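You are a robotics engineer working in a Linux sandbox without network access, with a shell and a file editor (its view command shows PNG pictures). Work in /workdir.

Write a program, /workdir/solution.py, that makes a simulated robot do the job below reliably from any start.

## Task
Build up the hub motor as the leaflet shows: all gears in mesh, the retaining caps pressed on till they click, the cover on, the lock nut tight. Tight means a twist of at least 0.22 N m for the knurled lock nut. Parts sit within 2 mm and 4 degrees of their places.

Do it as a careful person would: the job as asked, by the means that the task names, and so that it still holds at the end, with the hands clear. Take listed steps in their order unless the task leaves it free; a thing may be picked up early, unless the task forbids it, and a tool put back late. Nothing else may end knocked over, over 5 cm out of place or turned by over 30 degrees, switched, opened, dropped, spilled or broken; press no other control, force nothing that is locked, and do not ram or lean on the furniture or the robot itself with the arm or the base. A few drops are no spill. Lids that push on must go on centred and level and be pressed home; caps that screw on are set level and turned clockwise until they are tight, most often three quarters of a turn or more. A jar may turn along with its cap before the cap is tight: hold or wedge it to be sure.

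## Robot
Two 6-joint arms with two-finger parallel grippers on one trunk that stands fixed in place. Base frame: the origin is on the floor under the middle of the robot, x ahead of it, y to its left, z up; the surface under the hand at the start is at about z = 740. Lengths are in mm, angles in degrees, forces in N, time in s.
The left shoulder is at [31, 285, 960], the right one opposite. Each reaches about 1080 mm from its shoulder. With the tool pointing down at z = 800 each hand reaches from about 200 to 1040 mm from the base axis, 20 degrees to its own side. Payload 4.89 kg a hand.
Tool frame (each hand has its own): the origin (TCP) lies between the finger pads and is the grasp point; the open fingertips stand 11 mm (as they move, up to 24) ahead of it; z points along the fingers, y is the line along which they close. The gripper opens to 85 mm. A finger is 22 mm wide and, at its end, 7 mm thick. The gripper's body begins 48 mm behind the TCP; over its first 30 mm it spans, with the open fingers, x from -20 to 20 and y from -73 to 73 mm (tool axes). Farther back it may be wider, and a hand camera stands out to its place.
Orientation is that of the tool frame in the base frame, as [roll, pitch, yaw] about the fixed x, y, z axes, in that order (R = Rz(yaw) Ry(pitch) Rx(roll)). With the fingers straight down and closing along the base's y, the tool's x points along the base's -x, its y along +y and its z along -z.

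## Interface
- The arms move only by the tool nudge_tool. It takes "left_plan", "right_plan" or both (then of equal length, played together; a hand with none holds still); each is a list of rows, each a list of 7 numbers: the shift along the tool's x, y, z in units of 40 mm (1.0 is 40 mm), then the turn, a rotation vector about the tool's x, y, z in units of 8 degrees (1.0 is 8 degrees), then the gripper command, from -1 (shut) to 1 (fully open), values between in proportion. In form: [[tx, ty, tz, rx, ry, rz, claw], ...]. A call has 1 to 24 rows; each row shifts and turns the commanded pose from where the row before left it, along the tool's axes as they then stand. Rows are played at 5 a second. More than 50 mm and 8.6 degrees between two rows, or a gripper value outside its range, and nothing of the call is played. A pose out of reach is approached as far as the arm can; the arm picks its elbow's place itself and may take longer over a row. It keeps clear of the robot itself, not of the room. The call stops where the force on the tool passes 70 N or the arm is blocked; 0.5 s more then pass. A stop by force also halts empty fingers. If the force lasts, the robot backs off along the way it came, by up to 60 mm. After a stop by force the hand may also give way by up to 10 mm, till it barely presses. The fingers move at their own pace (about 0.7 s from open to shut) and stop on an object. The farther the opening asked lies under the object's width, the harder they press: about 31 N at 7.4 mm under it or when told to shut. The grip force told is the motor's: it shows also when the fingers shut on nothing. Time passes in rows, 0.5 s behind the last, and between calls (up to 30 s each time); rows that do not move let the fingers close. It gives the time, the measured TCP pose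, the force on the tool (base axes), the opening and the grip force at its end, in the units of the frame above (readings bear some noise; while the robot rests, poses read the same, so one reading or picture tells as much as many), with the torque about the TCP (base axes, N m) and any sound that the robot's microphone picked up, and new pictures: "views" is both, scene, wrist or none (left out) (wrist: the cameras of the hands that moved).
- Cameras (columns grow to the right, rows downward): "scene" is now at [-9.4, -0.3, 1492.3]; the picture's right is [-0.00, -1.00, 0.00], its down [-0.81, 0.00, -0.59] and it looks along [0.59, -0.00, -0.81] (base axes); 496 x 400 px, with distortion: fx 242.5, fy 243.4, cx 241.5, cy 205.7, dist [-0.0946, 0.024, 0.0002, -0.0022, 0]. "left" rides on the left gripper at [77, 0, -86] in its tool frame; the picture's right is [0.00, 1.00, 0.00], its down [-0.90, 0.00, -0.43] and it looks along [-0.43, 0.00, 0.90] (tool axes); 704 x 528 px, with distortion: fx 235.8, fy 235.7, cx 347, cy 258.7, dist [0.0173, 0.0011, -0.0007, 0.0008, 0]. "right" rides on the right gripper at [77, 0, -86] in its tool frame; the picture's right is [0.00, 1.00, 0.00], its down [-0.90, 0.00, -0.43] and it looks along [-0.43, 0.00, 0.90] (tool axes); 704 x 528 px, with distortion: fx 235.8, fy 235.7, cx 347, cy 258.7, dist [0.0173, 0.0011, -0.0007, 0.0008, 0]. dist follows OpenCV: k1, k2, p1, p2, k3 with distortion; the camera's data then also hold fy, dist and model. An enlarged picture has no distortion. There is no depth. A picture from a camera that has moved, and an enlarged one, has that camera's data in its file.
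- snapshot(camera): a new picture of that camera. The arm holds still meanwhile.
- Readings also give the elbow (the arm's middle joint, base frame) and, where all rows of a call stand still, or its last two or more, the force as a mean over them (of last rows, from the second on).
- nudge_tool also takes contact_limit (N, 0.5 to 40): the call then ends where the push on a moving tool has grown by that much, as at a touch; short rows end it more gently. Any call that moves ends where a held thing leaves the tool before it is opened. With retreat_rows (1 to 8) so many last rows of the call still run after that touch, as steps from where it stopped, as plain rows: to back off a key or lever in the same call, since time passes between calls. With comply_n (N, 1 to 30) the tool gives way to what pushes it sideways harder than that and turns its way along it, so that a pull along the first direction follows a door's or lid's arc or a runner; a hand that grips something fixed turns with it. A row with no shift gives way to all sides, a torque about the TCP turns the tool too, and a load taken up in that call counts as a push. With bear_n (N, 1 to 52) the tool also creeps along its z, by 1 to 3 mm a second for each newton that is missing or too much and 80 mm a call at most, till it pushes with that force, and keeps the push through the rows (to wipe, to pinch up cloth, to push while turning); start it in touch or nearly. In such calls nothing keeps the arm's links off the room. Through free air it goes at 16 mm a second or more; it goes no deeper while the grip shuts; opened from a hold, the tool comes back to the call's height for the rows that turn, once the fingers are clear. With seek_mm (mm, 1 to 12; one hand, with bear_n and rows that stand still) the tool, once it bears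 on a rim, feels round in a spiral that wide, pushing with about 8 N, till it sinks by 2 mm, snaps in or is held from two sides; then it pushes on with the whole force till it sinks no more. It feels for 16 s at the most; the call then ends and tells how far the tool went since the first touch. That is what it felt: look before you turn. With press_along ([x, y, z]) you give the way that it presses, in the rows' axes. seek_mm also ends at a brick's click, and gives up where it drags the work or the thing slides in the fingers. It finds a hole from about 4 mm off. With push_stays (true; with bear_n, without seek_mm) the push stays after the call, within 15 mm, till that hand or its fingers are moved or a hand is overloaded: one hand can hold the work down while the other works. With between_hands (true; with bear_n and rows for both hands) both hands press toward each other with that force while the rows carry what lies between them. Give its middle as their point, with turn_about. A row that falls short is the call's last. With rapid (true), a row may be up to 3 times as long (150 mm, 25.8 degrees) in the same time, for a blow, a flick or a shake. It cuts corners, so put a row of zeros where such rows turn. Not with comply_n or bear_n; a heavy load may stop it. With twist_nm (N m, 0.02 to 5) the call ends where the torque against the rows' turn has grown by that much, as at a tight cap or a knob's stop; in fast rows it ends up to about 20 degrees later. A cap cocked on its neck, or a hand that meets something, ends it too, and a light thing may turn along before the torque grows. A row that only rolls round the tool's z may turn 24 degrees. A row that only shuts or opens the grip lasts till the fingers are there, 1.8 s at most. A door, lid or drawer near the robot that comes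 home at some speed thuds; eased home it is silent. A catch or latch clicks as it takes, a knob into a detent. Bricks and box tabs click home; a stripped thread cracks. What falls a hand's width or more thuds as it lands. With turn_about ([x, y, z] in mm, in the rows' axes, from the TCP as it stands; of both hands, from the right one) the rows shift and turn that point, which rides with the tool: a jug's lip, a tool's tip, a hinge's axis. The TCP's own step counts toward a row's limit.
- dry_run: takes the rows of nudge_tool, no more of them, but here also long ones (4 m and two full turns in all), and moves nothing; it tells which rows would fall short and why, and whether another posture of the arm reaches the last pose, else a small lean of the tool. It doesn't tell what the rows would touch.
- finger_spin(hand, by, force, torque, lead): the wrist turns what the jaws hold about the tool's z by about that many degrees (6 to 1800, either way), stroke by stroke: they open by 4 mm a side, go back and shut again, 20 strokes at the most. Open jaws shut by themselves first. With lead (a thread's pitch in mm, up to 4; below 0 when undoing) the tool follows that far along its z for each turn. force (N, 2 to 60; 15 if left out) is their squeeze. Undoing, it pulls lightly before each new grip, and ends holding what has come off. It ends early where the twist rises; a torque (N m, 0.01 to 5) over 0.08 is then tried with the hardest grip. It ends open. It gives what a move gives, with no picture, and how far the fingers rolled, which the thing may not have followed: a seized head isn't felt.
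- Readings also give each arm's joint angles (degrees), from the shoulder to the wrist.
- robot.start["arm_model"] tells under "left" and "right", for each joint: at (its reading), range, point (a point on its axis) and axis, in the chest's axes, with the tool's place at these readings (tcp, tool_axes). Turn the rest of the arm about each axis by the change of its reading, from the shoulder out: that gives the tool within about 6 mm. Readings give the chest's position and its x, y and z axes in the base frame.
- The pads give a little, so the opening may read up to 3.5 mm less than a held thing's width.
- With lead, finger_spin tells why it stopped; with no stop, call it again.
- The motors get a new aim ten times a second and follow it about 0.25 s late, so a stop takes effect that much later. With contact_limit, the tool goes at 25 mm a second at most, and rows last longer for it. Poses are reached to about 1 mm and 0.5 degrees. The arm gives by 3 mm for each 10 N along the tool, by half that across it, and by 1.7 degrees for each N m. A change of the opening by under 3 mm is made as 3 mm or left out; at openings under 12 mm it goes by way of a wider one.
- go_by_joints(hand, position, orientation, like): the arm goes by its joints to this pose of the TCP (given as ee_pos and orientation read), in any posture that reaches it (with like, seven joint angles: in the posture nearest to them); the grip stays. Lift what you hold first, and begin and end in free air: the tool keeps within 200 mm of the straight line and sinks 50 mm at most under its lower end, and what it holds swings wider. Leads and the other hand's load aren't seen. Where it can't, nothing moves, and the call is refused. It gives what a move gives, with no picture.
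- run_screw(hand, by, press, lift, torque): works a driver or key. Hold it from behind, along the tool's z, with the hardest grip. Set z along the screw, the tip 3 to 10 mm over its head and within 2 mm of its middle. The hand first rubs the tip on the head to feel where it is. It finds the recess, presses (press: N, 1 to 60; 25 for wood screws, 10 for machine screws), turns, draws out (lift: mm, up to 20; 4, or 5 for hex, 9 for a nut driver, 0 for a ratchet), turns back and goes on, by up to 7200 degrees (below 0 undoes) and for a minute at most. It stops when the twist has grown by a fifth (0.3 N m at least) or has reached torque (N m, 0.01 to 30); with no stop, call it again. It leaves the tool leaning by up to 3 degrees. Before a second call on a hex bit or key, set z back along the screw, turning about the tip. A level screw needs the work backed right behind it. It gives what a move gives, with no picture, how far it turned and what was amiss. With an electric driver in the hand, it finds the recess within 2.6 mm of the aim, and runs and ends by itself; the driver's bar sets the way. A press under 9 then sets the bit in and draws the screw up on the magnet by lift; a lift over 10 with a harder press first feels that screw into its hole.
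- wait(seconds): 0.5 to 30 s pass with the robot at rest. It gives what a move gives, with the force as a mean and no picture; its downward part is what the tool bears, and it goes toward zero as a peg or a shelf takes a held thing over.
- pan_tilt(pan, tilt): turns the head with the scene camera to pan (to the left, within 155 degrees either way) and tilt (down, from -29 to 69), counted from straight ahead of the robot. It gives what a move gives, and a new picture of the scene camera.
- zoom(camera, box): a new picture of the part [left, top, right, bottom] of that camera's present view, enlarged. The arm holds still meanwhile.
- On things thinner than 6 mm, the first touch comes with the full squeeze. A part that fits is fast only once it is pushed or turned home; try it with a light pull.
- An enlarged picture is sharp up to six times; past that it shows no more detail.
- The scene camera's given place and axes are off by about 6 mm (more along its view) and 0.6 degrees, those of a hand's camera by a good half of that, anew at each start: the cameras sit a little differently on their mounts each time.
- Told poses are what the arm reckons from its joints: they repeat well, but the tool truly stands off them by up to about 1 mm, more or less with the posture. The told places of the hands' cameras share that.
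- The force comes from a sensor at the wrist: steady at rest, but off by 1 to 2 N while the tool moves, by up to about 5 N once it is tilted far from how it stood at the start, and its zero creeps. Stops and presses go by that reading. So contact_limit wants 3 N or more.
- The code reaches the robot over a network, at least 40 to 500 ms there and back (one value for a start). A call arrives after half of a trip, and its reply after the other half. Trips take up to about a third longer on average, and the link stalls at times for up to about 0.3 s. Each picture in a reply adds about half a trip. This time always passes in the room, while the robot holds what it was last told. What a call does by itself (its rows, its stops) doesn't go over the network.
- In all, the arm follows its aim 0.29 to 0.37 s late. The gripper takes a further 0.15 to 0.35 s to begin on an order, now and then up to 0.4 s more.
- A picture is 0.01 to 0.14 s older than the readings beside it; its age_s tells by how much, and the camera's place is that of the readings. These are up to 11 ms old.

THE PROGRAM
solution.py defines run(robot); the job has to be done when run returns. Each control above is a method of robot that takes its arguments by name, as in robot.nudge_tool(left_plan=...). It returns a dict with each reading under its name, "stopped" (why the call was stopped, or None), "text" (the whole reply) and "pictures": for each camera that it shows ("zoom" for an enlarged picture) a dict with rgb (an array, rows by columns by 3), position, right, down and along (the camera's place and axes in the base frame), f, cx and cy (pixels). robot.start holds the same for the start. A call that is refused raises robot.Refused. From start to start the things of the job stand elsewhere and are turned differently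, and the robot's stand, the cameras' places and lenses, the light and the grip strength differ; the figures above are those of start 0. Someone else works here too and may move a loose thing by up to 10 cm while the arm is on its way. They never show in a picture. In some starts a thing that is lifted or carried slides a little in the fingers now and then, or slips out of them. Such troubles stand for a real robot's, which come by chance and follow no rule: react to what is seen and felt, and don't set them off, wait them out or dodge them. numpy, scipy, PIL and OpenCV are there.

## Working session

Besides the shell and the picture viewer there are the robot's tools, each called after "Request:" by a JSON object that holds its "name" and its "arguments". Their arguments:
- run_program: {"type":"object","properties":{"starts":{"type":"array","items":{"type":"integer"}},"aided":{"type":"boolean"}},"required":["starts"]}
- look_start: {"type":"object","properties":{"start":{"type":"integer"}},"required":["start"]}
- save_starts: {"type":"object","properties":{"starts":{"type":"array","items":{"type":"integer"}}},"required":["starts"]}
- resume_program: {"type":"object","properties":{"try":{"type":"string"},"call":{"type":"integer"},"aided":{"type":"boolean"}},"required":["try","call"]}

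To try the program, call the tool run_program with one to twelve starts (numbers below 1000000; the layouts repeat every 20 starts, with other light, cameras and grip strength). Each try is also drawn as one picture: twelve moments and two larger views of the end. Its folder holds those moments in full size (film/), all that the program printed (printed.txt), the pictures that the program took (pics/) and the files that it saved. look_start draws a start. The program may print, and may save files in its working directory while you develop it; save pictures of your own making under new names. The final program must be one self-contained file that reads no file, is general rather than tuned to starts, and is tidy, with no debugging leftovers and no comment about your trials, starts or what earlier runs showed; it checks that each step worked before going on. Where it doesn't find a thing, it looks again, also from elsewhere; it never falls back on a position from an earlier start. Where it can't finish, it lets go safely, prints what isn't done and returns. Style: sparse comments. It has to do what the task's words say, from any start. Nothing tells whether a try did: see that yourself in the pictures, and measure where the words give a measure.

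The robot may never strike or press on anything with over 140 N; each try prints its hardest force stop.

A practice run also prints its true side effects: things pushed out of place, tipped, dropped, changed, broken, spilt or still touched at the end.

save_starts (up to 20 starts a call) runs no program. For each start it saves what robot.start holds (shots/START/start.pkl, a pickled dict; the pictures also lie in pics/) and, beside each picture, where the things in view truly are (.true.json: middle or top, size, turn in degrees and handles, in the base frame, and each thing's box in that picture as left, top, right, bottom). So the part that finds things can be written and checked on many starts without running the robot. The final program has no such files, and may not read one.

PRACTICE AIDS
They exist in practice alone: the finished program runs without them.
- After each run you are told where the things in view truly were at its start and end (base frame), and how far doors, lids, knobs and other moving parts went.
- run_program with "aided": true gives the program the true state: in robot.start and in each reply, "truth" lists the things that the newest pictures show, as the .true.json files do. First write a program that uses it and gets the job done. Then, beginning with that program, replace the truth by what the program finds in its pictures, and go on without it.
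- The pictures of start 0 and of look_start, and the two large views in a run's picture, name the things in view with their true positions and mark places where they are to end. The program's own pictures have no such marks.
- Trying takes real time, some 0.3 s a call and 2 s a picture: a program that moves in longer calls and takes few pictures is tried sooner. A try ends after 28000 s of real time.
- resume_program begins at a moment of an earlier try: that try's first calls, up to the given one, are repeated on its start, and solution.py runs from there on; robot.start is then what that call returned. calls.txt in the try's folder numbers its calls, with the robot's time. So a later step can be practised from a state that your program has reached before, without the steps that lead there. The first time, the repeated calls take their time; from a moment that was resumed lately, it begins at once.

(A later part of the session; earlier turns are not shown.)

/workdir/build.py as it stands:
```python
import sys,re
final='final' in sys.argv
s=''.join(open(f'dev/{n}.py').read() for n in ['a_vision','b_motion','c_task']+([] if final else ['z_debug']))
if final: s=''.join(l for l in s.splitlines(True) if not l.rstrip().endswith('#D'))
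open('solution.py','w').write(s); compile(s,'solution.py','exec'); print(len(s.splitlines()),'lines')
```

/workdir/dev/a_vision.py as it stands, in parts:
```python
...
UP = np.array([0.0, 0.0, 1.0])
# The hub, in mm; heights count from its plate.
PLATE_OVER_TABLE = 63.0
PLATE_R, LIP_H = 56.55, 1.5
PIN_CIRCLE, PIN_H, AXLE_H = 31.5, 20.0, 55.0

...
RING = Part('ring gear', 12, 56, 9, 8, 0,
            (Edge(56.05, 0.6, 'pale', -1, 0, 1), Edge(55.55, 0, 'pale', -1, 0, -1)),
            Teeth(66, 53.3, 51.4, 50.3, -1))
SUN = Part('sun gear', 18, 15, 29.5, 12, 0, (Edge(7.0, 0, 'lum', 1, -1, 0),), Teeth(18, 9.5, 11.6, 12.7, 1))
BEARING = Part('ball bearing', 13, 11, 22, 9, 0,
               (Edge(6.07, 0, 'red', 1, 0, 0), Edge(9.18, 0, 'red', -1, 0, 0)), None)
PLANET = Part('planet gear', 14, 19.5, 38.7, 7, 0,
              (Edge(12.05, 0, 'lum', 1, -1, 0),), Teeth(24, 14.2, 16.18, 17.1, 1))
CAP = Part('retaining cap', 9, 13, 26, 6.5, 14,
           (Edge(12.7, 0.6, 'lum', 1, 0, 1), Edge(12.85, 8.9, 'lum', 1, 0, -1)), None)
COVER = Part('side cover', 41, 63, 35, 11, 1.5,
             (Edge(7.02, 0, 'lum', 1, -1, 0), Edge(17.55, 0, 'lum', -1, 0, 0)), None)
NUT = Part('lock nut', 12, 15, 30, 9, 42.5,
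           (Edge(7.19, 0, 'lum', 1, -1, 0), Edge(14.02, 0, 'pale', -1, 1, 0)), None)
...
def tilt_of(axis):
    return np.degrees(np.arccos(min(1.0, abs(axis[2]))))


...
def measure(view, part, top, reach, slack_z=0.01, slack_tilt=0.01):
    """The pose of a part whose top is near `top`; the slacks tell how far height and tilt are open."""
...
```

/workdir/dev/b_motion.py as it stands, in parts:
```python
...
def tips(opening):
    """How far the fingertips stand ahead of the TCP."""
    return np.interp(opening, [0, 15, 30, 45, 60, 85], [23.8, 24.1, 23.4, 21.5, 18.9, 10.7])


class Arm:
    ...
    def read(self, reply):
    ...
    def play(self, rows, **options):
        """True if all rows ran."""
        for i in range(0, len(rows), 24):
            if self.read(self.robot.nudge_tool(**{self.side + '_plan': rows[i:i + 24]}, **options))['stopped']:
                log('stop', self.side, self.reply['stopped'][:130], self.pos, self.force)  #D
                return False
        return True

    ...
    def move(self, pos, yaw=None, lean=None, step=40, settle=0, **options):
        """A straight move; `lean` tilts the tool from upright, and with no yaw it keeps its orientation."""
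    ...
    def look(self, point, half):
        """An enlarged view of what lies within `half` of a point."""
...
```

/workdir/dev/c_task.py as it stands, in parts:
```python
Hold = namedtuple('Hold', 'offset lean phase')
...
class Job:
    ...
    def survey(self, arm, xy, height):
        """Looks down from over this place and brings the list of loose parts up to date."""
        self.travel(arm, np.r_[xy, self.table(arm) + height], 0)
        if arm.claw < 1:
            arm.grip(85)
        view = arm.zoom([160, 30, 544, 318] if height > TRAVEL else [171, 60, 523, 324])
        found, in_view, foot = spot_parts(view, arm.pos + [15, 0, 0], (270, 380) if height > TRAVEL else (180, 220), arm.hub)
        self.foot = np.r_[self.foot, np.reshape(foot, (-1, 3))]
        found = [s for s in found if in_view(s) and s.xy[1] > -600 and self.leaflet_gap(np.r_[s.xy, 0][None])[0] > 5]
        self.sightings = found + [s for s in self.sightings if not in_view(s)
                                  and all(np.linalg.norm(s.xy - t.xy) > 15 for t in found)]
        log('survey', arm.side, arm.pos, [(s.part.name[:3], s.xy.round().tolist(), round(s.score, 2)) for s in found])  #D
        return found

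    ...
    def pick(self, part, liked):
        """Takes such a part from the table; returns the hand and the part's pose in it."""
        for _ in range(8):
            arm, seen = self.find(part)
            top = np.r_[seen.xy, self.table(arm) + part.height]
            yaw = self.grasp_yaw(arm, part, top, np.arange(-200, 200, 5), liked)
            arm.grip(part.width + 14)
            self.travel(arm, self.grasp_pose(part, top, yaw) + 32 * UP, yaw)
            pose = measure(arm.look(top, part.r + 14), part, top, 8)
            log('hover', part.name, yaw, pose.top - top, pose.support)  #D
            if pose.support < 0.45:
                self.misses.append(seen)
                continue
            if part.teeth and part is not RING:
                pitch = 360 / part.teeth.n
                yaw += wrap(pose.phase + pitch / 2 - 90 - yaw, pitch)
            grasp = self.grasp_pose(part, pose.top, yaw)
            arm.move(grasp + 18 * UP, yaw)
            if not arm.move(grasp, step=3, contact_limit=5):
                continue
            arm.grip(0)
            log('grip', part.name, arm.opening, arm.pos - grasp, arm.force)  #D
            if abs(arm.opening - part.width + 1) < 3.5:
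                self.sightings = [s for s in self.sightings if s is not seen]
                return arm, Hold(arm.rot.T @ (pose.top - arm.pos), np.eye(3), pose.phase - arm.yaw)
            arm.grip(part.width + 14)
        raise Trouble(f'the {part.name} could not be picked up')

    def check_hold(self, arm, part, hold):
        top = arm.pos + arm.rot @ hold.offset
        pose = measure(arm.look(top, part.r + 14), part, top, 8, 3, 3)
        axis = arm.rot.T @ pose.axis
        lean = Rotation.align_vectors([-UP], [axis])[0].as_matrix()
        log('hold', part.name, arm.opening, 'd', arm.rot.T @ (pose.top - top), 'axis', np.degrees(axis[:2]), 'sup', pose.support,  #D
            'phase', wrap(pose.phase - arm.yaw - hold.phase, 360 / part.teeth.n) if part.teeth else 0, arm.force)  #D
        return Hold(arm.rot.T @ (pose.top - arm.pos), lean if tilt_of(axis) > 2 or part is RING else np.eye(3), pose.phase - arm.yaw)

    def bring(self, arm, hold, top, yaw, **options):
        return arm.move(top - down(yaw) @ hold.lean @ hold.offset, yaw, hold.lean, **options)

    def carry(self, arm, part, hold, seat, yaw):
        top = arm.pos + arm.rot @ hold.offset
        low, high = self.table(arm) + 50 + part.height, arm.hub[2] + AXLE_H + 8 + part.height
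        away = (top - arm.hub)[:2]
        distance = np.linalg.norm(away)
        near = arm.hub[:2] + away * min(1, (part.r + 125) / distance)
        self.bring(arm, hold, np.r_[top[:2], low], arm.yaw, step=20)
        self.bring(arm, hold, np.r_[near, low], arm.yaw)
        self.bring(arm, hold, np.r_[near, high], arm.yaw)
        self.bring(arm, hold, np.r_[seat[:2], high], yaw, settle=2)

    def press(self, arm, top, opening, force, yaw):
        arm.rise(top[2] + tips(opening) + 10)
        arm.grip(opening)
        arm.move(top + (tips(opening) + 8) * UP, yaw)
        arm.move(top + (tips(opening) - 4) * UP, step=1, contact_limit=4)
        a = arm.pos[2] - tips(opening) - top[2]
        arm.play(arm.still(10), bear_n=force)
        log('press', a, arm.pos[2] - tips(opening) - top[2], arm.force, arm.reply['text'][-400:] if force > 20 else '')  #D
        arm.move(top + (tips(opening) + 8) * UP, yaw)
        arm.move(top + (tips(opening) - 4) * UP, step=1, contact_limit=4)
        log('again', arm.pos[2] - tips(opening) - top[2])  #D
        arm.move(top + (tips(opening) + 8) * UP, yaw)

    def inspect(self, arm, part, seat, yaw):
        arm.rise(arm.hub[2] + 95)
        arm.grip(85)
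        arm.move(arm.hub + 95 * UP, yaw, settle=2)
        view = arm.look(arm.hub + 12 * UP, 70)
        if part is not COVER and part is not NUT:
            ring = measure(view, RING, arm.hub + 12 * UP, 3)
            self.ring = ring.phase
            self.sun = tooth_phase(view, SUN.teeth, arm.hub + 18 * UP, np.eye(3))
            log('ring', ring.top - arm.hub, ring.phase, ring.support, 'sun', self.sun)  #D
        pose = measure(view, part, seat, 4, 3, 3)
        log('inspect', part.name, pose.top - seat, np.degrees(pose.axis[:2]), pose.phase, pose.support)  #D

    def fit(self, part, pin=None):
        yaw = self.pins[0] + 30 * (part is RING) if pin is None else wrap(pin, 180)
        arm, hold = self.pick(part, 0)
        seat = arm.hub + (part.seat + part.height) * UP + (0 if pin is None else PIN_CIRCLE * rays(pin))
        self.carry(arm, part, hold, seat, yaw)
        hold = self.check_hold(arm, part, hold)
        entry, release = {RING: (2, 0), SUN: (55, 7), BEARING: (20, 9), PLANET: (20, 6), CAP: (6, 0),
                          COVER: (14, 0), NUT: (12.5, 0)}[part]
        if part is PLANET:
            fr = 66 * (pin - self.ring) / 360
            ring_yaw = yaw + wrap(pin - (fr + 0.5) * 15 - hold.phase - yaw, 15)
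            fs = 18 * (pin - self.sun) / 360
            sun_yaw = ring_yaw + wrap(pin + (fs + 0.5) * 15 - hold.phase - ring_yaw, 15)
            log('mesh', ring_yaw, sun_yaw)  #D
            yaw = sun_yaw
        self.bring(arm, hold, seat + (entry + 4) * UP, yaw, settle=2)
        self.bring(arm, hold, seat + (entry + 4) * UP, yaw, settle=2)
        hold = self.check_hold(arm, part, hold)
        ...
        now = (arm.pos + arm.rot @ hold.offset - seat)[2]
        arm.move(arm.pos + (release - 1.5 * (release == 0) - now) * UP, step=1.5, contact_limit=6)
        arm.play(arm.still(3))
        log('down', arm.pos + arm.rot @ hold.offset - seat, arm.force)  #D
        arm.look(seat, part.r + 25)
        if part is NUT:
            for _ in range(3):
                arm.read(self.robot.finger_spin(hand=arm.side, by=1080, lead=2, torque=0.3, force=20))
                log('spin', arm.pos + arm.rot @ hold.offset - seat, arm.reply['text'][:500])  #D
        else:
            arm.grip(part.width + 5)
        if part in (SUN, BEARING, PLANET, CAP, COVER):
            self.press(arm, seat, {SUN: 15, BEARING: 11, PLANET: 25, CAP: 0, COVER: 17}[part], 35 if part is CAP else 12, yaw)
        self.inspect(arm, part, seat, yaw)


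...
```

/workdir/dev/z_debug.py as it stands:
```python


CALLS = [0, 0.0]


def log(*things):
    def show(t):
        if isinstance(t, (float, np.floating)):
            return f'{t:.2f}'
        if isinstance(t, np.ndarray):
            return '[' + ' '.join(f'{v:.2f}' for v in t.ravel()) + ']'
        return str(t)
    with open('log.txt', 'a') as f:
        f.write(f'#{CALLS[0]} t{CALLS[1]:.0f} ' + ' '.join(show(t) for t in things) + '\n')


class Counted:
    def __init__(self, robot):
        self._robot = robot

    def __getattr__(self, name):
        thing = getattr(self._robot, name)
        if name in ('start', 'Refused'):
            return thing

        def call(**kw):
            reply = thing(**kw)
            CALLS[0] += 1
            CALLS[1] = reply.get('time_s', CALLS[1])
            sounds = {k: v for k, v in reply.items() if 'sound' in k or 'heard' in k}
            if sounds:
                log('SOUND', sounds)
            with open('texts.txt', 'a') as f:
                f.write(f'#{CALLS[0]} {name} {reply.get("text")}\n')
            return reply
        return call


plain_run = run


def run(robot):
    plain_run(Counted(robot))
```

View /workdir/tmp/a.png

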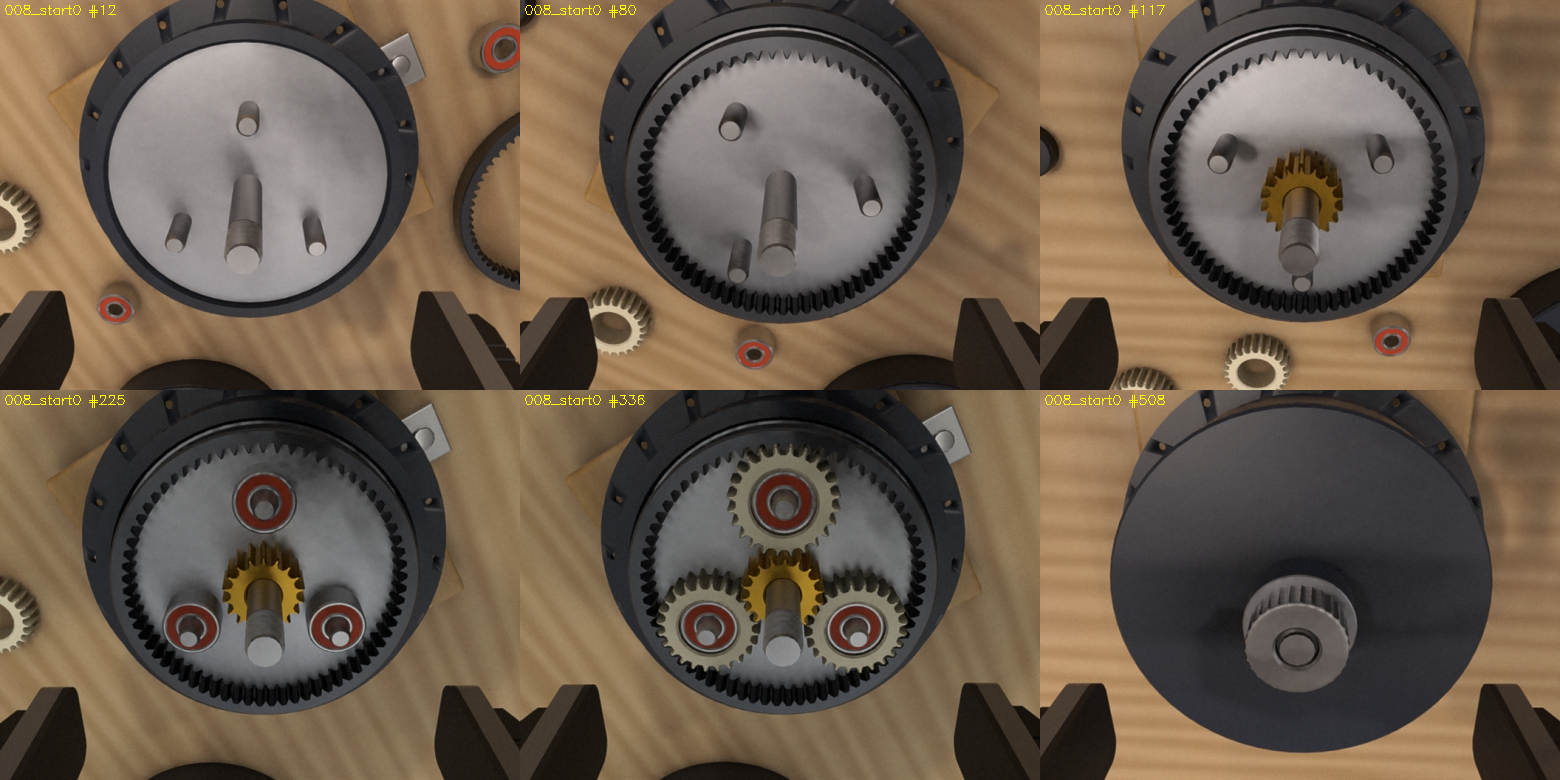

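```bash
cd /workdir; python3 - <<'E'
s=open('dev/a_vision.py').read()
s=s.replace("PLATE_OVER_TABLE = 63.0","PLATE_OVER_TABLE = 62.0").replace("56.55, 1.5","56.7, 1.5").replace("31.5, 20.0, 55.0","31.5, 20.0, 56.0")
s=s.replace("26, 6.5, 14,","26, 6.5, 14.2,").replace("35, 11, 1.5,","35, 11, 3,").replace("30, 9, 42.5,","30, 9, 44,")
open('dev/a_vision.py','w').write(s)
s=open('dev/c_task.py').read()
s=s.replace("""return arm, Hold(arm.rot.T @ (pose.top - arm.pos), np.eye(3), pose.phase - arm.yaw)""",
"""offset = arm.rot.T @ (pose.top - arm.pos)
                offset[1] = 52 * (part is RING)
                return arm, Hold(offset, np.eye(3), pose.phase - arm.yaw)""")
s=s.replace("""            pose = measure(arm.look(top, part.r + 14), part, top, 8)
""","""            pose = measure(arm.look(top, part.r + 14), part, top, 8)
            record('hover', arm, part, top)  #D
""")
s=s.replace("""        axis = arm.rot.T @ pose.axis
""","""        record('hold', arm, part, top, phase=hold.phase + arm.yaw)  #D
        axis = arm.rot.T @ pose.axis
""")
s=s.replace("""        return Hold(arm.rot.T @ (pose.top - arm.pos), lean if tilt_of(axis) > 2 or part is RING else np.eye(3), pose.phase - arm.yaw)""",
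"""        return hold""")
s=s.replace("""        self.bring(arm, hold, np.r_[top[:2], low], arm.yaw, step=20)
        self.bring(arm, hold, np.r_[near, low], arm.yaw)
""","""        self.check_hold(arm, part, hold)
        self.bring(arm, hold, np.r_[top[:2], low], arm.yaw, step=20)
        self.bring(arm, hold, np.r_[near, low], arm.yaw, settle=2)
        self.check_hold(arm, part, hold)
""")
s=s.replace("{RING: (2, 0), SUN: (55, 7), BEARING: (20, 9), PLANET: (20, 6), CAP: (6, 0),\n                          COVER: (14, 0), NUT: (12.5, 0)}","{RING: (2, 0), SUN: (56, 7), BEARING: (20, 9), PLANET: (20, 6), CAP: (6, 2.2),\n                          COVER: (26, 0), NUT: (12.5, 0)}")
s=s.replace("""        view = arm.look(arm.hub + 12 * UP, 70)
""","""        view = arm.look(arm.hub + 12 * UP, 70)
        record('inspect', arm, part, seat, pins=self.pins)  #D
""")
s=s.replace("""        arm.move(top + (tips(opening) + 8) * UP, yaw)
        arm.move(top + (tips(opening) - 4) * UP, step=1, contact_limit=4)
        log('again', arm.pos[2] - tips(opening) - top[2])  #D
""","")
s=s.replace(", arm.reply['text'][-400:] if force > 20 else '')",")").replace("arm.reply['text'][:500])","arm.reply['stopped'], arm.reply.get('fingers rolled'), list(arm.reply))")
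s=s.replace("""        found, in_view, foot =""","""        record('survey', arm, RING, arm.pos, height=height)  #D
        found, in_view, foot =""")
open('dev/c_task.py','w').write(s)
s=open('dev/b_motion.py').read()
s=s.replace("self.reply['stopped'][:130]","self.reply['stopped'][11:90]")
open('dev/b_motion.py','w').write(s)
s=open('dev/z_debug.py').read()
s=s.replace("class Counted:",'''LAST = {}


def record(kind, arm, part, top, **more):
    import json
    entry = dict(call=CALLS[0], kind=kind, side=arm.side, part=part.name, top=top, pos=arm.pos, rot=arm.rot, fix=arm.fix,
                 hub=arm.hub, opening=arm.opening, truth=LAST.get('truth'), **more)
    with open('records.txt', 'a') as f:
        f.write(json.dumps(entry, default=lambda a: a.tolist()) + '\\n')


class Counted:''').replace("            CALLS[0] += 1\n","            CALLS[0] += 1\n            LAST['truth'] = reply.get('truth')\n")
open('dev/z_debug.py','w').write(s)
E
python3 build.py
```

```text
723 lines
```

Request:
{"name": "run_program", "arguments": {"starts": [2,3,4,5,6,7,8,9], "aided": true}}

```text
start 2: the program crashed; ended at 158 s after 104 calls; force stops 0; side effects: none; picture: runs/009_start2/film.png
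truly, at the start (base frame, mm): ring gear middle [454.0, 121.0, 746.0], turned 80.0 degrees; sun gear middle [709.0, 40.0, 749.0], turned 143.0 degrees; ball bearing middle [502.0, -344.0, 746.0], turned 32.0 degrees; planet gear middle [373.0, -151.0, 747.0], turned -4.0 degrees; ball bearing middle [681.0, -39.0, 746.0], turned -68.0 degrees; planet gear middle [473.0, -277.0, 747.0], turned 89.0 degrees; ball bearing middle [496.0, -141.0, 746.0], turned -16.0 degrees; planet gear middle [590.0, -158.0, 747.0], turned 26.0 degrees; side cover middle [746.0, 298.0, 760.0], turned -143.0 degrees; retaining cap middle [653.0, -237.0, 744.0], turned 48.0 degrees; retaining cap middle [650.0, -136.0, 744.0], turned -108.0 degrees; retaining cap middle [697.0, -298.0, 744.0], turned -142.0 degrees; knurled lock nut middle [358.0, 244.0, 746.0], turned 20.0 degrees; leaflet middle [880.0, -59.0, 873.0], turned -89.0 degrees
truly, at the end (base frame, mm): ring gear middle [454.0, 121.0, 746.0], turned 80.0 degrees; sun gear middle [709.0, 40.0, 749.0], turned 143.0 degrees; ball bearing middle [502.0, -344.0, 746.0], turned 32.0 degrees; planet gear middle [373.0, -151.0, 747.0], turned -4.0 degrees; ball bearing middle [681.0, -39.0, 746.0], turned -68.0 degrees; planet gear middle [473.0, -277.0, 747.0], turned 89.0 degrees; ball bearing middle [496.0, -141.0, 746.0], turned -16.0 degrees; planet gear middle [590.0, -158.0, 747.0], turned 26.0 degrees; side cover middle [746.0, 298.0, 760.0], turned -143.0 degrees; retaining cap middle [653.0, -237.0, 744.0], turned 48.0 degrees; retaining cap middle [650.0, -136.0, 744.0], turned -108.0 degrees; retaining cap middle [697.0, -298.0, 744.0], turned -142.0 degrees; knurled lock nut middle [358.0, 244.0, 746.0], turned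 20.0 degrees; battery cell middle [591.0, -720.0, 781.0], turned -90.0 degrees; battery cell middle [541.0, -720.0, 781.0], turned -90.0 degrees
Traceback (most recent call last):
  File "solution.py", line 723, in run
    plain_run(Counted(robot))
    ~~~~~~~~~^^^^^^^^^^^^^^^^
  File "solution.py", line 659, in run
    job.fit(RING)
    ~~~~~~~^^^^^^
  File "solution.py", line 613, in fit
    arm, hold = self.pick(part, 0)
                ~~~~~~~~~^^^^^^^^^
  File "solution.py", line 533, in pick
    arm, seen = self.find(part)
                ~~~~~~~~~^^^^^^
  File "solution.py", line 515, in find
    raise Trouble(f'no {part.name} was found')
<run_path>.Trouble: no ring gear was found

start 3: the program crashed; ended at 172 s after 108 calls; force stops 0; side effects: none; picture: runs/009_start3/film.png
truly, at the start (base frame, mm): ring gear middle [549.0, 60.0, 746.0], turned -100.0 degrees; sun gear middle [654.0, 198.0, 749.0], turned -77.0 degrees; ball bearing middle [366.0, -86.0, 746.0], turned -148.0 degrees; planet gear middle [428.0, -31.0, 747.0], turned -67.0 degrees; ball bearing middle [515.0, -468.0, 746.0], turned -25.0 degrees; planet gear middle [680.0, -438.0, 747.0], turned -152.0 degrees; ball bearing middle [680.0, -131.0, 746.0], turned 91.0 degrees; planet gear middle [648.0, -231.0, 747.0], turned -71.0 degrees; side cover middle [375.0, 143.0, 760.0], turned -19.0 degrees; retaining cap middle [682.0, 22.0, 744.0], turned -150.0 degrees; retaining cap middle [393.0, -301.0, 744.0], turned 31.0 degrees; retaining cap middle [455.0, -223.0, 744.0], turned 20.0 degrees; knurled lock nut middle [676.0, 96.0, 746.0], turned 103.0 degrees; leaflet middle [878.0, -150.0, 873.0], turned -90.0 degrees
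truly, at the end (base frame, mm): ring gear middle [549.0, 60.0, 746.0], turned -100.0 degrees; sun gear middle [654.0, 198.0, 749.0], turned -77.0 degrees; ball bearing middle [366.0, -86.0, 746.0], turned -148.0 degrees; planet gear middle [428.0, -31.0, 747.0], turned -67.0 degrees; ball bearing middle [515.0, -468.0, 746.0], turned -25.0 degrees; planet gear middle [680.0, -438.0, 747.0], turned -152.0 degrees; ball bearing middle [680.0, -131.0, 746.0], turned 91.0 degrees; planet gear middle [648.0, -231.0, 747.0], turned -71.0 degrees; side cover middle [375.0, 143.0, 760.0], turned -19.0 degrees; retaining cap middle [682.0, 22.0, 744.0], turned -150.0 degrees; retaining cap middle [393.0, -301.0, 744.0], turned 31.0 degrees; retaining cap middle [455.0, -223.0, 744.0], turned 20.0 degrees; knurled lock nut middle [676.0, 96.0, 746.0], turned 103.0 degrees; battery cell middle [591.0, -820.0, 781.0], turned -90.0 degrees; battery cell middle [541.0, -820.0, 781.0], turned -90.0 degrees
Traceback (most recent call last):
  File "solution.py", line 723, in run
    plain_run(Counted(robot))
    ~~~~~~~~~^^^^^^^^^^^^^^^^
  File "solution.py", line 659, in run
    job.fit(RING)
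    ~~~~~~~^^^^^^
  File "solution.py", line 613, in fit
    arm, hold = self.pick(part, 0)
                ~~~~~~~~~^^^^^^^^^
  File "solution.py", line 533, in pick
    arm, seen = self.find(part)
                ~~~~~~~~~^^^^^^
  File "solution.py", line 515, in find
    raise Trouble(f'no {part.name} was found')
<run_path>.Trouble: no ring gear was found

start 4: the program ran to its end; ended at 903 s after 514 calls; force stops 0; side effects: none; picture: runs/009_start4/film.png
truly, at the start (base frame, mm): ring gear middle [428.0, 6.0, 746.0], turned 149.0 degrees; sun gear middle [360.0, 171.0, 749.0], turned 25.0 degrees; ball bearing middle [736.0, -160.0, 746.0], turned -44.0 degrees; planet gear middle [719.0, -4.0, 747.0], turned -66.0 degrees; ball bearing middle [638.0, -373.0, 746.0], turned -172.0 degrees; planet gear middle [681.0, -222.0, 747.0], turned 160.0 degrees; ball bearing middle [687.0, -133.0, 746.0], turned -93.0 degrees; planet gear middle [770.0, -305.0, 747.0], turned -8.0 degrees; side cover middle [717.0, 112.0, 760.0], turned -82.0 degrees; retaining cap middle [692.0, -304.0, 744.0], turned -69.0 degrees; retaining cap middle [491.0, -423.0, 744.0], turned -126.0 degrees; retaining cap middle [587.0, -241.0, 744.0], turned 103.0 degrees; knurled lock nut middle [582.0, 289.0, 746.0], turned -122.0 degrees
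truly, at the end (base frame, mm): ring gear middle [606.0, -50.0, 808.0], turned -180.0 degrees; sun gear middle [607.0, -50.0, 811.0], turned 18.0 degrees; ball bearing middle [637.0, -50.0, 808.0], turned -45.0 degrees; planet gear middle [591.0, -23.0, 809.0], turned -170.0 degrees; ball bearing middle [590.0, -77.0, 808.0], turned -110.0 degrees; planet gear middle [637.0, -50.0, 809.0], turned 158.0 degrees; ball bearing middle [590.0, -23.0, 808.0], turned 80.0 degrees; planet gear middle [591.0, -77.0, 809.0], turned 53.0 degrees; side cover middle [606.0, -50.0, 825.0], turned -82.0 degrees; retaining cap middle [637.0, -50.0, 821.0], turned -70.0 degrees; retaining cap middle [590.0, -23.0, 821.0], turned 42.0 degrees; knurled lock nut middle [606.0, -50.0, 852.0], turned -129.0 degrees; battery cell middle [591.0, -770.0, 781.0], turned -90.0 degrees

start 5: the program ran to its end; ended at 863 s after 511 calls; force stops 0; side effects: none; picture: runs/009_start5/film.png
truly, at the start (base frame, mm): ring gear middle [517.0, 60.0, 746.0], turned 151.0 degrees; sun gear middle [617.0, 190.0, 749.0], turned 60.0 degrees; ball bearing middle [758.0, -189.0, 746.0], turned 103.0 degrees; planet gear middle [680.0, -301.0, 747.0], turned -66.0 degrees; ball bearing middle [587.0, -234.0, 746.0], turned -168.0 degrees; planet gear middle [800.0, -18.0, 747.0], turned 157.0 degrees; ball bearing middle [656.0, -157.0, 746.0], turned 37.0 degrees; planet gear middle [756.0, -387.0, 747.0], turned 26.0 degrees; side cover middle [761.0, 179.0, 760.0], turned -178.0 degrees; retaining cap middle [784.0, -332.0, 744.0], turned 0.0 degrees; retaining cap middle [498.0, -343.0, 744.0], turned 119.0 degrees; retaining cap middle [555.0, -305.0, 744.0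], turned -120.0 degrees; knurled lock nut middle [551.0, 217.0, 746.0], turned -129.0 degrees
truly, at the end (base frame, mm): ring gear middle [656.0, -50.0, 808.0], turned -180.0 degrees; sun gear middle [656.0, -49.0, 811.0], turned 57.0 degrees; ball bearing middle [687.0, -50.0, 808.0], turned 103.0 degrees; planet gear middle [688.0, -50.0, 809.0], turned -67.0 degrees; ball bearing middle [640.0, -77.0, 808.0], turned -106.0 degrees; planet gear middle [641.0, -22.0, 809.0], turned 98.0 degrees; ball bearing middle [640.0, -23.0, 808.0], turned -112.0 degrees; planet gear middle [640.0, -77.0, 809.0], turned 70.0 degrees; side cover middle [656.0, -49.0, 825.0], turned -178.0 degrees; retaining cap middle [688.0, -50.0, 821.0], turned 0.0 degrees; retaining cap middle [640.0, -22.0, 821.0], turned 60.0 degrees; retaining cap middle [640.0, -77.0, 821.0], turned -58.0 degrees; knurled lock nut middle [656.0, -50.0, 852.0], turned -140.0 degrees

start 6: the program crashed; ended at 618 s after 464 calls; force stops 0; side effects: none; picture: runs/009_start6/film.png
truly, at the start (base frame, mm): ring gear middle [308.0, 177.0, 746.0], turned -64.0 degrees; sun gear middle [452.0, 300.0, 749.0], turned -12.0 degrees; ball bearing middle [506.0, -88.0, 746.0], turned -66.0 degrees; planet gear middle [385.0, -204.0, 747.0], turned 24.0 degrees; ball bearing middle [613.0, -266.0, 746.0], turned -67.0 degrees; planet gear middle [709.0, -156.0, 747.0], turned -126.0 degrees; ball bearing middle [619.0, -174.0, 746.0], turned -123.0 degrees; planet gear middle [594.0, -72.0, 747.0], turned -100.0 degrees; side cover middle [751.0, 407.0, 760.0], turned -178.0 degrees; retaining cap middle [701.0, -58.0, 744.0], turned 145.0 degrees; retaining cap middle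 [696.0, 9.0, 744.0], turned 131.0 degrees; retaining cap middle [685.0, 168.0, 744.0], turned -2.0 degrees; knurled lock nut middle [591.0, -12.0, 746.0], turned -163.0 degrees; leaflet middle [870.0, 60.0, 873.0], turned -90.0 degrees
truly, at the end (base frame, mm): ring gear middle [556.0, 100.0, 808.0], turned -33.0 degrees; sun gear middle [556.0, 100.0, 811.0], turned -22.0 degrees; ball bearing middle [587.0, 100.0, 808.0], turned -64.0 degrees; planet gear middle [540.0, 73.0, 809.0], turned 83.0 degrees; ball bearing middle [540.0, 73.0, 808.0], turned -10.0 degrees; planet gear middle [588.0, 100.0, 809.0], turned -127.0 degrees; ball bearing middle [540.0, 127.0, 808.0], turned 179.0 degrees; planet gear middle [541.0, 127.0, 809.0], turned -127.0 degrees; side cover middle [751.0, 407.0, 760.0], turned -178.0 degrees; retaining cap middle [587.0, 100.0, 821.0], turned 145.0 degrees; retaining cap middle [540.0, 127.0, 821.0], turned 70.0 degrees; retaining cap middle [540.0, 73.0, 821.0], turned 57.0 degrees; knurled lock nut middle [591.0, -12.0, 746.0], turned -163.0 degrees; battery cell middle [591.0, -620.0, 781.0], turned -90.0 degrees; battery cell middle [541.0, -620.0, 781.0], turned -90.0 degrees
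Traceback (most recent call last):
  File "solution.py", line 723, in run
    plain_run(Counted(robot))
    ~~~~~~~~~^^^^^^^^^^^^^^^^
  File "solution.py", line 664, in run
    job.fit(COVER)
    ~~~~~~~^^^^^^^
  File "solution.py", line 613, in fit
    arm, hold = self.pick(part, 0)
                ~~~~~~~~~^^^^^^^^^
  File "solution.py", line 533, in pick
    arm, seen = self.find(part)
                ~~~~~~~~~^^^^^^
  File "solution.py", line 515, in find
    raise Trouble(f'no {part.name} was found')
<run_path>.Trouble: no side cover was found

start 7: the program ran to its end; ended at 1064 s after 516 calls; force stops 0; side effects: none; picture: runs/009_start7/film.png
truly, at the start (base frame, mm): ring gear middle [403.0, 177.0, 746.0], turned 9.0 degrees; sun gear middle [646.0, 109.0, 749.0], turned 153.0 degrees; ball bearing middle [452.0, 62.0, 746.0], turned -8.0 degrees; planet gear middle [647.0, -197.0, 747.0], turned -79.0 degrees; ball bearing middle [700.0, -292.0, 746.0], turned -122.0 degrees; planet gear middle [755.0, -229.0, 747.0], turned -101.0 degrees; ball bearing middle [721.0, -101.0, 746.0], turned 97.0 degrees; planet gear middle [451.0, -204.0, 747.0], turned 32.0 degrees; side cover middle [746.0, 231.0, 760.0], turned 74.0 degrees; retaining cap middle [446.0, -132.0, 744.0], turned 80.0 degrees; retaining cap middle [779.0, -334.0, 744.0], turned -123.0 degrees; retaining cap middle [503.0, -407.0, 744.0], turned -75.0 degrees; knurled lock nut middle [702.0, 60.0, 746.0], turned 10.0 degrees
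truly, at the end (base frame, mm): ring gear middle [606.0, -50.0, 808.0], turned 39.0 degrees; sun gear middle [606.0, -50.0, 811.0], turned 160.0 degrees; ball bearing middle [590.0, -23.0, 808.0], turned -70.0 degrees; planet gear middle [590.0, -23.0, 809.0], turned -127.0 degrees; ball bearing middle [590.0, -77.0, 808.0], turned -56.0 degrees; planet gear middle [638.0, -50.0, 809.0], turned -97.0 degrees; ball bearing middle [638.0, -50.0, 808.0], turned 90.0 degrees; planet gear middle [591.0, -77.0, 809.0], turned 97.0 degrees; side cover middle [606.0, -50.0, 825.0], turned 74.0 degrees; retaining cap middle [638.0, -50.0, 821.0], turned 79.0 degrees; retaining cap middle [590.0, -23.0, 821.0], turned 176.0 degrees; knurled lock nut middle [606.0, -50.0, 852.0], turned -16.0 degrees; battery cell middle [591.0, -770.0, 781.0], turned -90.0 degrees

start 8: the program ran to its end; ended at 975 s after 533 calls; force stops 0; side effects: none; picture: runs/009_start8/film.png
truly, at the start (base frame, mm): ring gear middle [440.0, 208.0, 746.0], turned 108.0 degrees; sun gear middle [496.0, 375.0, 749.0], turned 16.0 degrees; ball bearing middle [588.0, -247.0, 746.0], turned -122.0 degrees; planet gear middle [643.0, -158.0, 747.0], turned 99.0 degrees; ball bearing middle [790.0, -285.0, 746.0], turned 165.0 degrees; planet gear middle [717.0, -68.0, 747.0], turned -99.0 degrees; ball bearing middle [629.0, -98.0, 746.0], turned -34.0 degrees; planet gear middle [692.0, 81.0, 747.0], turned 82.0 degrees; side cover middle [667.0, 243.0, 760.0], turned -105.0 degrees; retaining cap middle [495.0, -111.0, 744.0], turned 58.0 degrees; retaining cap middle [540.0, -162.0, 744.0], turned -148.0 degrees; retaining cap middle [570.0, -101.0, 744.0],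 turned 72.0 degrees; knurled lock nut middle [650.0, 375.0, 746.0], turned 85.0 degrees
truly, at the end (base frame, mm): ring gear middle [556.0, 50.0, 808.0], turned 136.0 degrees; sun gear middle [556.0, 50.0, 811.0], turned 19.0 degrees; ball bearing middle [540.0, 77.0, 808.0], turned -178.0 degrees; planet gear middle [541.0, 23.0, 809.0], turned 158.0 degrees; ball bearing middle [540.0, 23.0, 808.0], turned -142.0 degrees; planet gear middle [587.0, 50.0, 809.0], turned -97.0 degrees; ball bearing middle [587.0, 50.0, 808.0], turned -7.0 degrees; planet gear middle [540.0, 77.0, 809.0], turned 23.0 degrees; side cover middle [556.0, 50.0, 825.0], turned -105.0 degrees; retaining cap middle [540.0, 23.0, 821.0], turned 118.0 degrees; retaining cap middle [588.0, 50.0, 821.0], turned -147.0 degrees; retaining cap middle [540.0, 77.0, 821.0], turned 52.0 degrees; knurled lock nut middle [556.0, 50.0, 852.0], turned 75.0 degrees; battery cell middle [541.0, -670.0, 781.0], turned -90.0 degrees; battery cell middle [591.0, -670.0, 781.0], turned -90.0 degrees; battery cell middle [541.0, -720.0, 781.0], turned -90.0 degrees

start 9: the program ran to its end; ended at 979 s after 526 calls; force stops 0; side effects: none; picture: runs/009_start9/film.png
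truly, at the start (base frame, mm): ring gear middle [486.0, 271.0, 746.0], turned -142.0 degrees; sun gear middle [622.0, 228.0, 749.0], turned 35.0 degrees; ball bearing middle [376.0, -17.0, 746.0], turned 78.0 degrees; planet gear middle [684.0, -207.0, 747.0], turned -147.0 degrees; ball bearing middle [622.0, -208.0, 746.0], turned -139.0 degrees; planet gear middle [389.0, 79.0, 747.0], turned 135.0 degrees; ball bearing middle [442.0, 143.0, 746.0], turned 90.0 degrees; planet gear middle [705.0, 24.0, 747.0], turned 147.0 degrees; side cover middle [640.0, 454.0, 760.0], turned -26.0 degrees; retaining cap middle [716.0, 82.0, 744.0], turned -71.0 degrees; retaining cap middle [464.0, -304.0, 744.0], turned 98.0 degrees; retaining cap middle [710.0, -149.0, 744.0], turned -165.0 degrees; knurled lock nut middle [661.0, 287.0, 746.0], turned 179.0 degrees
truly, at the end (base frame, mm): ring gear middle [556.0, 49.0, 808.0], turned -105.0 degrees; sun gear middle [556.0, 50.0, 811.0], turned 67.0 degrees; ball bearing middle [540.0, 23.0, 808.0], turned 139.0 degrees; planet gear middle [746.0, 87.0, 747.0], turned -130.0 degrees; ball bearing middle [512.0, -287.0, 751.0], turned 24.0 degrees; planet gear middle [587.0, 55.0, 809.0], turned 137.0 degrees; ball bearing middle [522.0, 38.0, 808.0], turned 97.0 degrees; planet gear middle [546.0, 19.0, 819.0], turned 172.0 degrees; side cover middle [554.0, 123.0, 799.0], turned -26.0 degrees; retaining cap middle [588.0, 50.0, 821.0], turned -84.0 degrees; retaining cap middle [563.0, 9.0, 823.0], turned 164.0 degrees; retaining cap middle [540.0, 77.0, 821.0], turned 134.0 degrees; knurled lock nut middle [556.0, 50.0, 852.0], turned 179.0 degrees; battery cell middle [541.0, -670.0, 781.0], turned -90.0 degrees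; battery cell middle [591.0, -670.0, 781.0], turned -90.0 degrees; battery cell middle [541.0, -720.0, 781.0], turned -90.0 degrees
```

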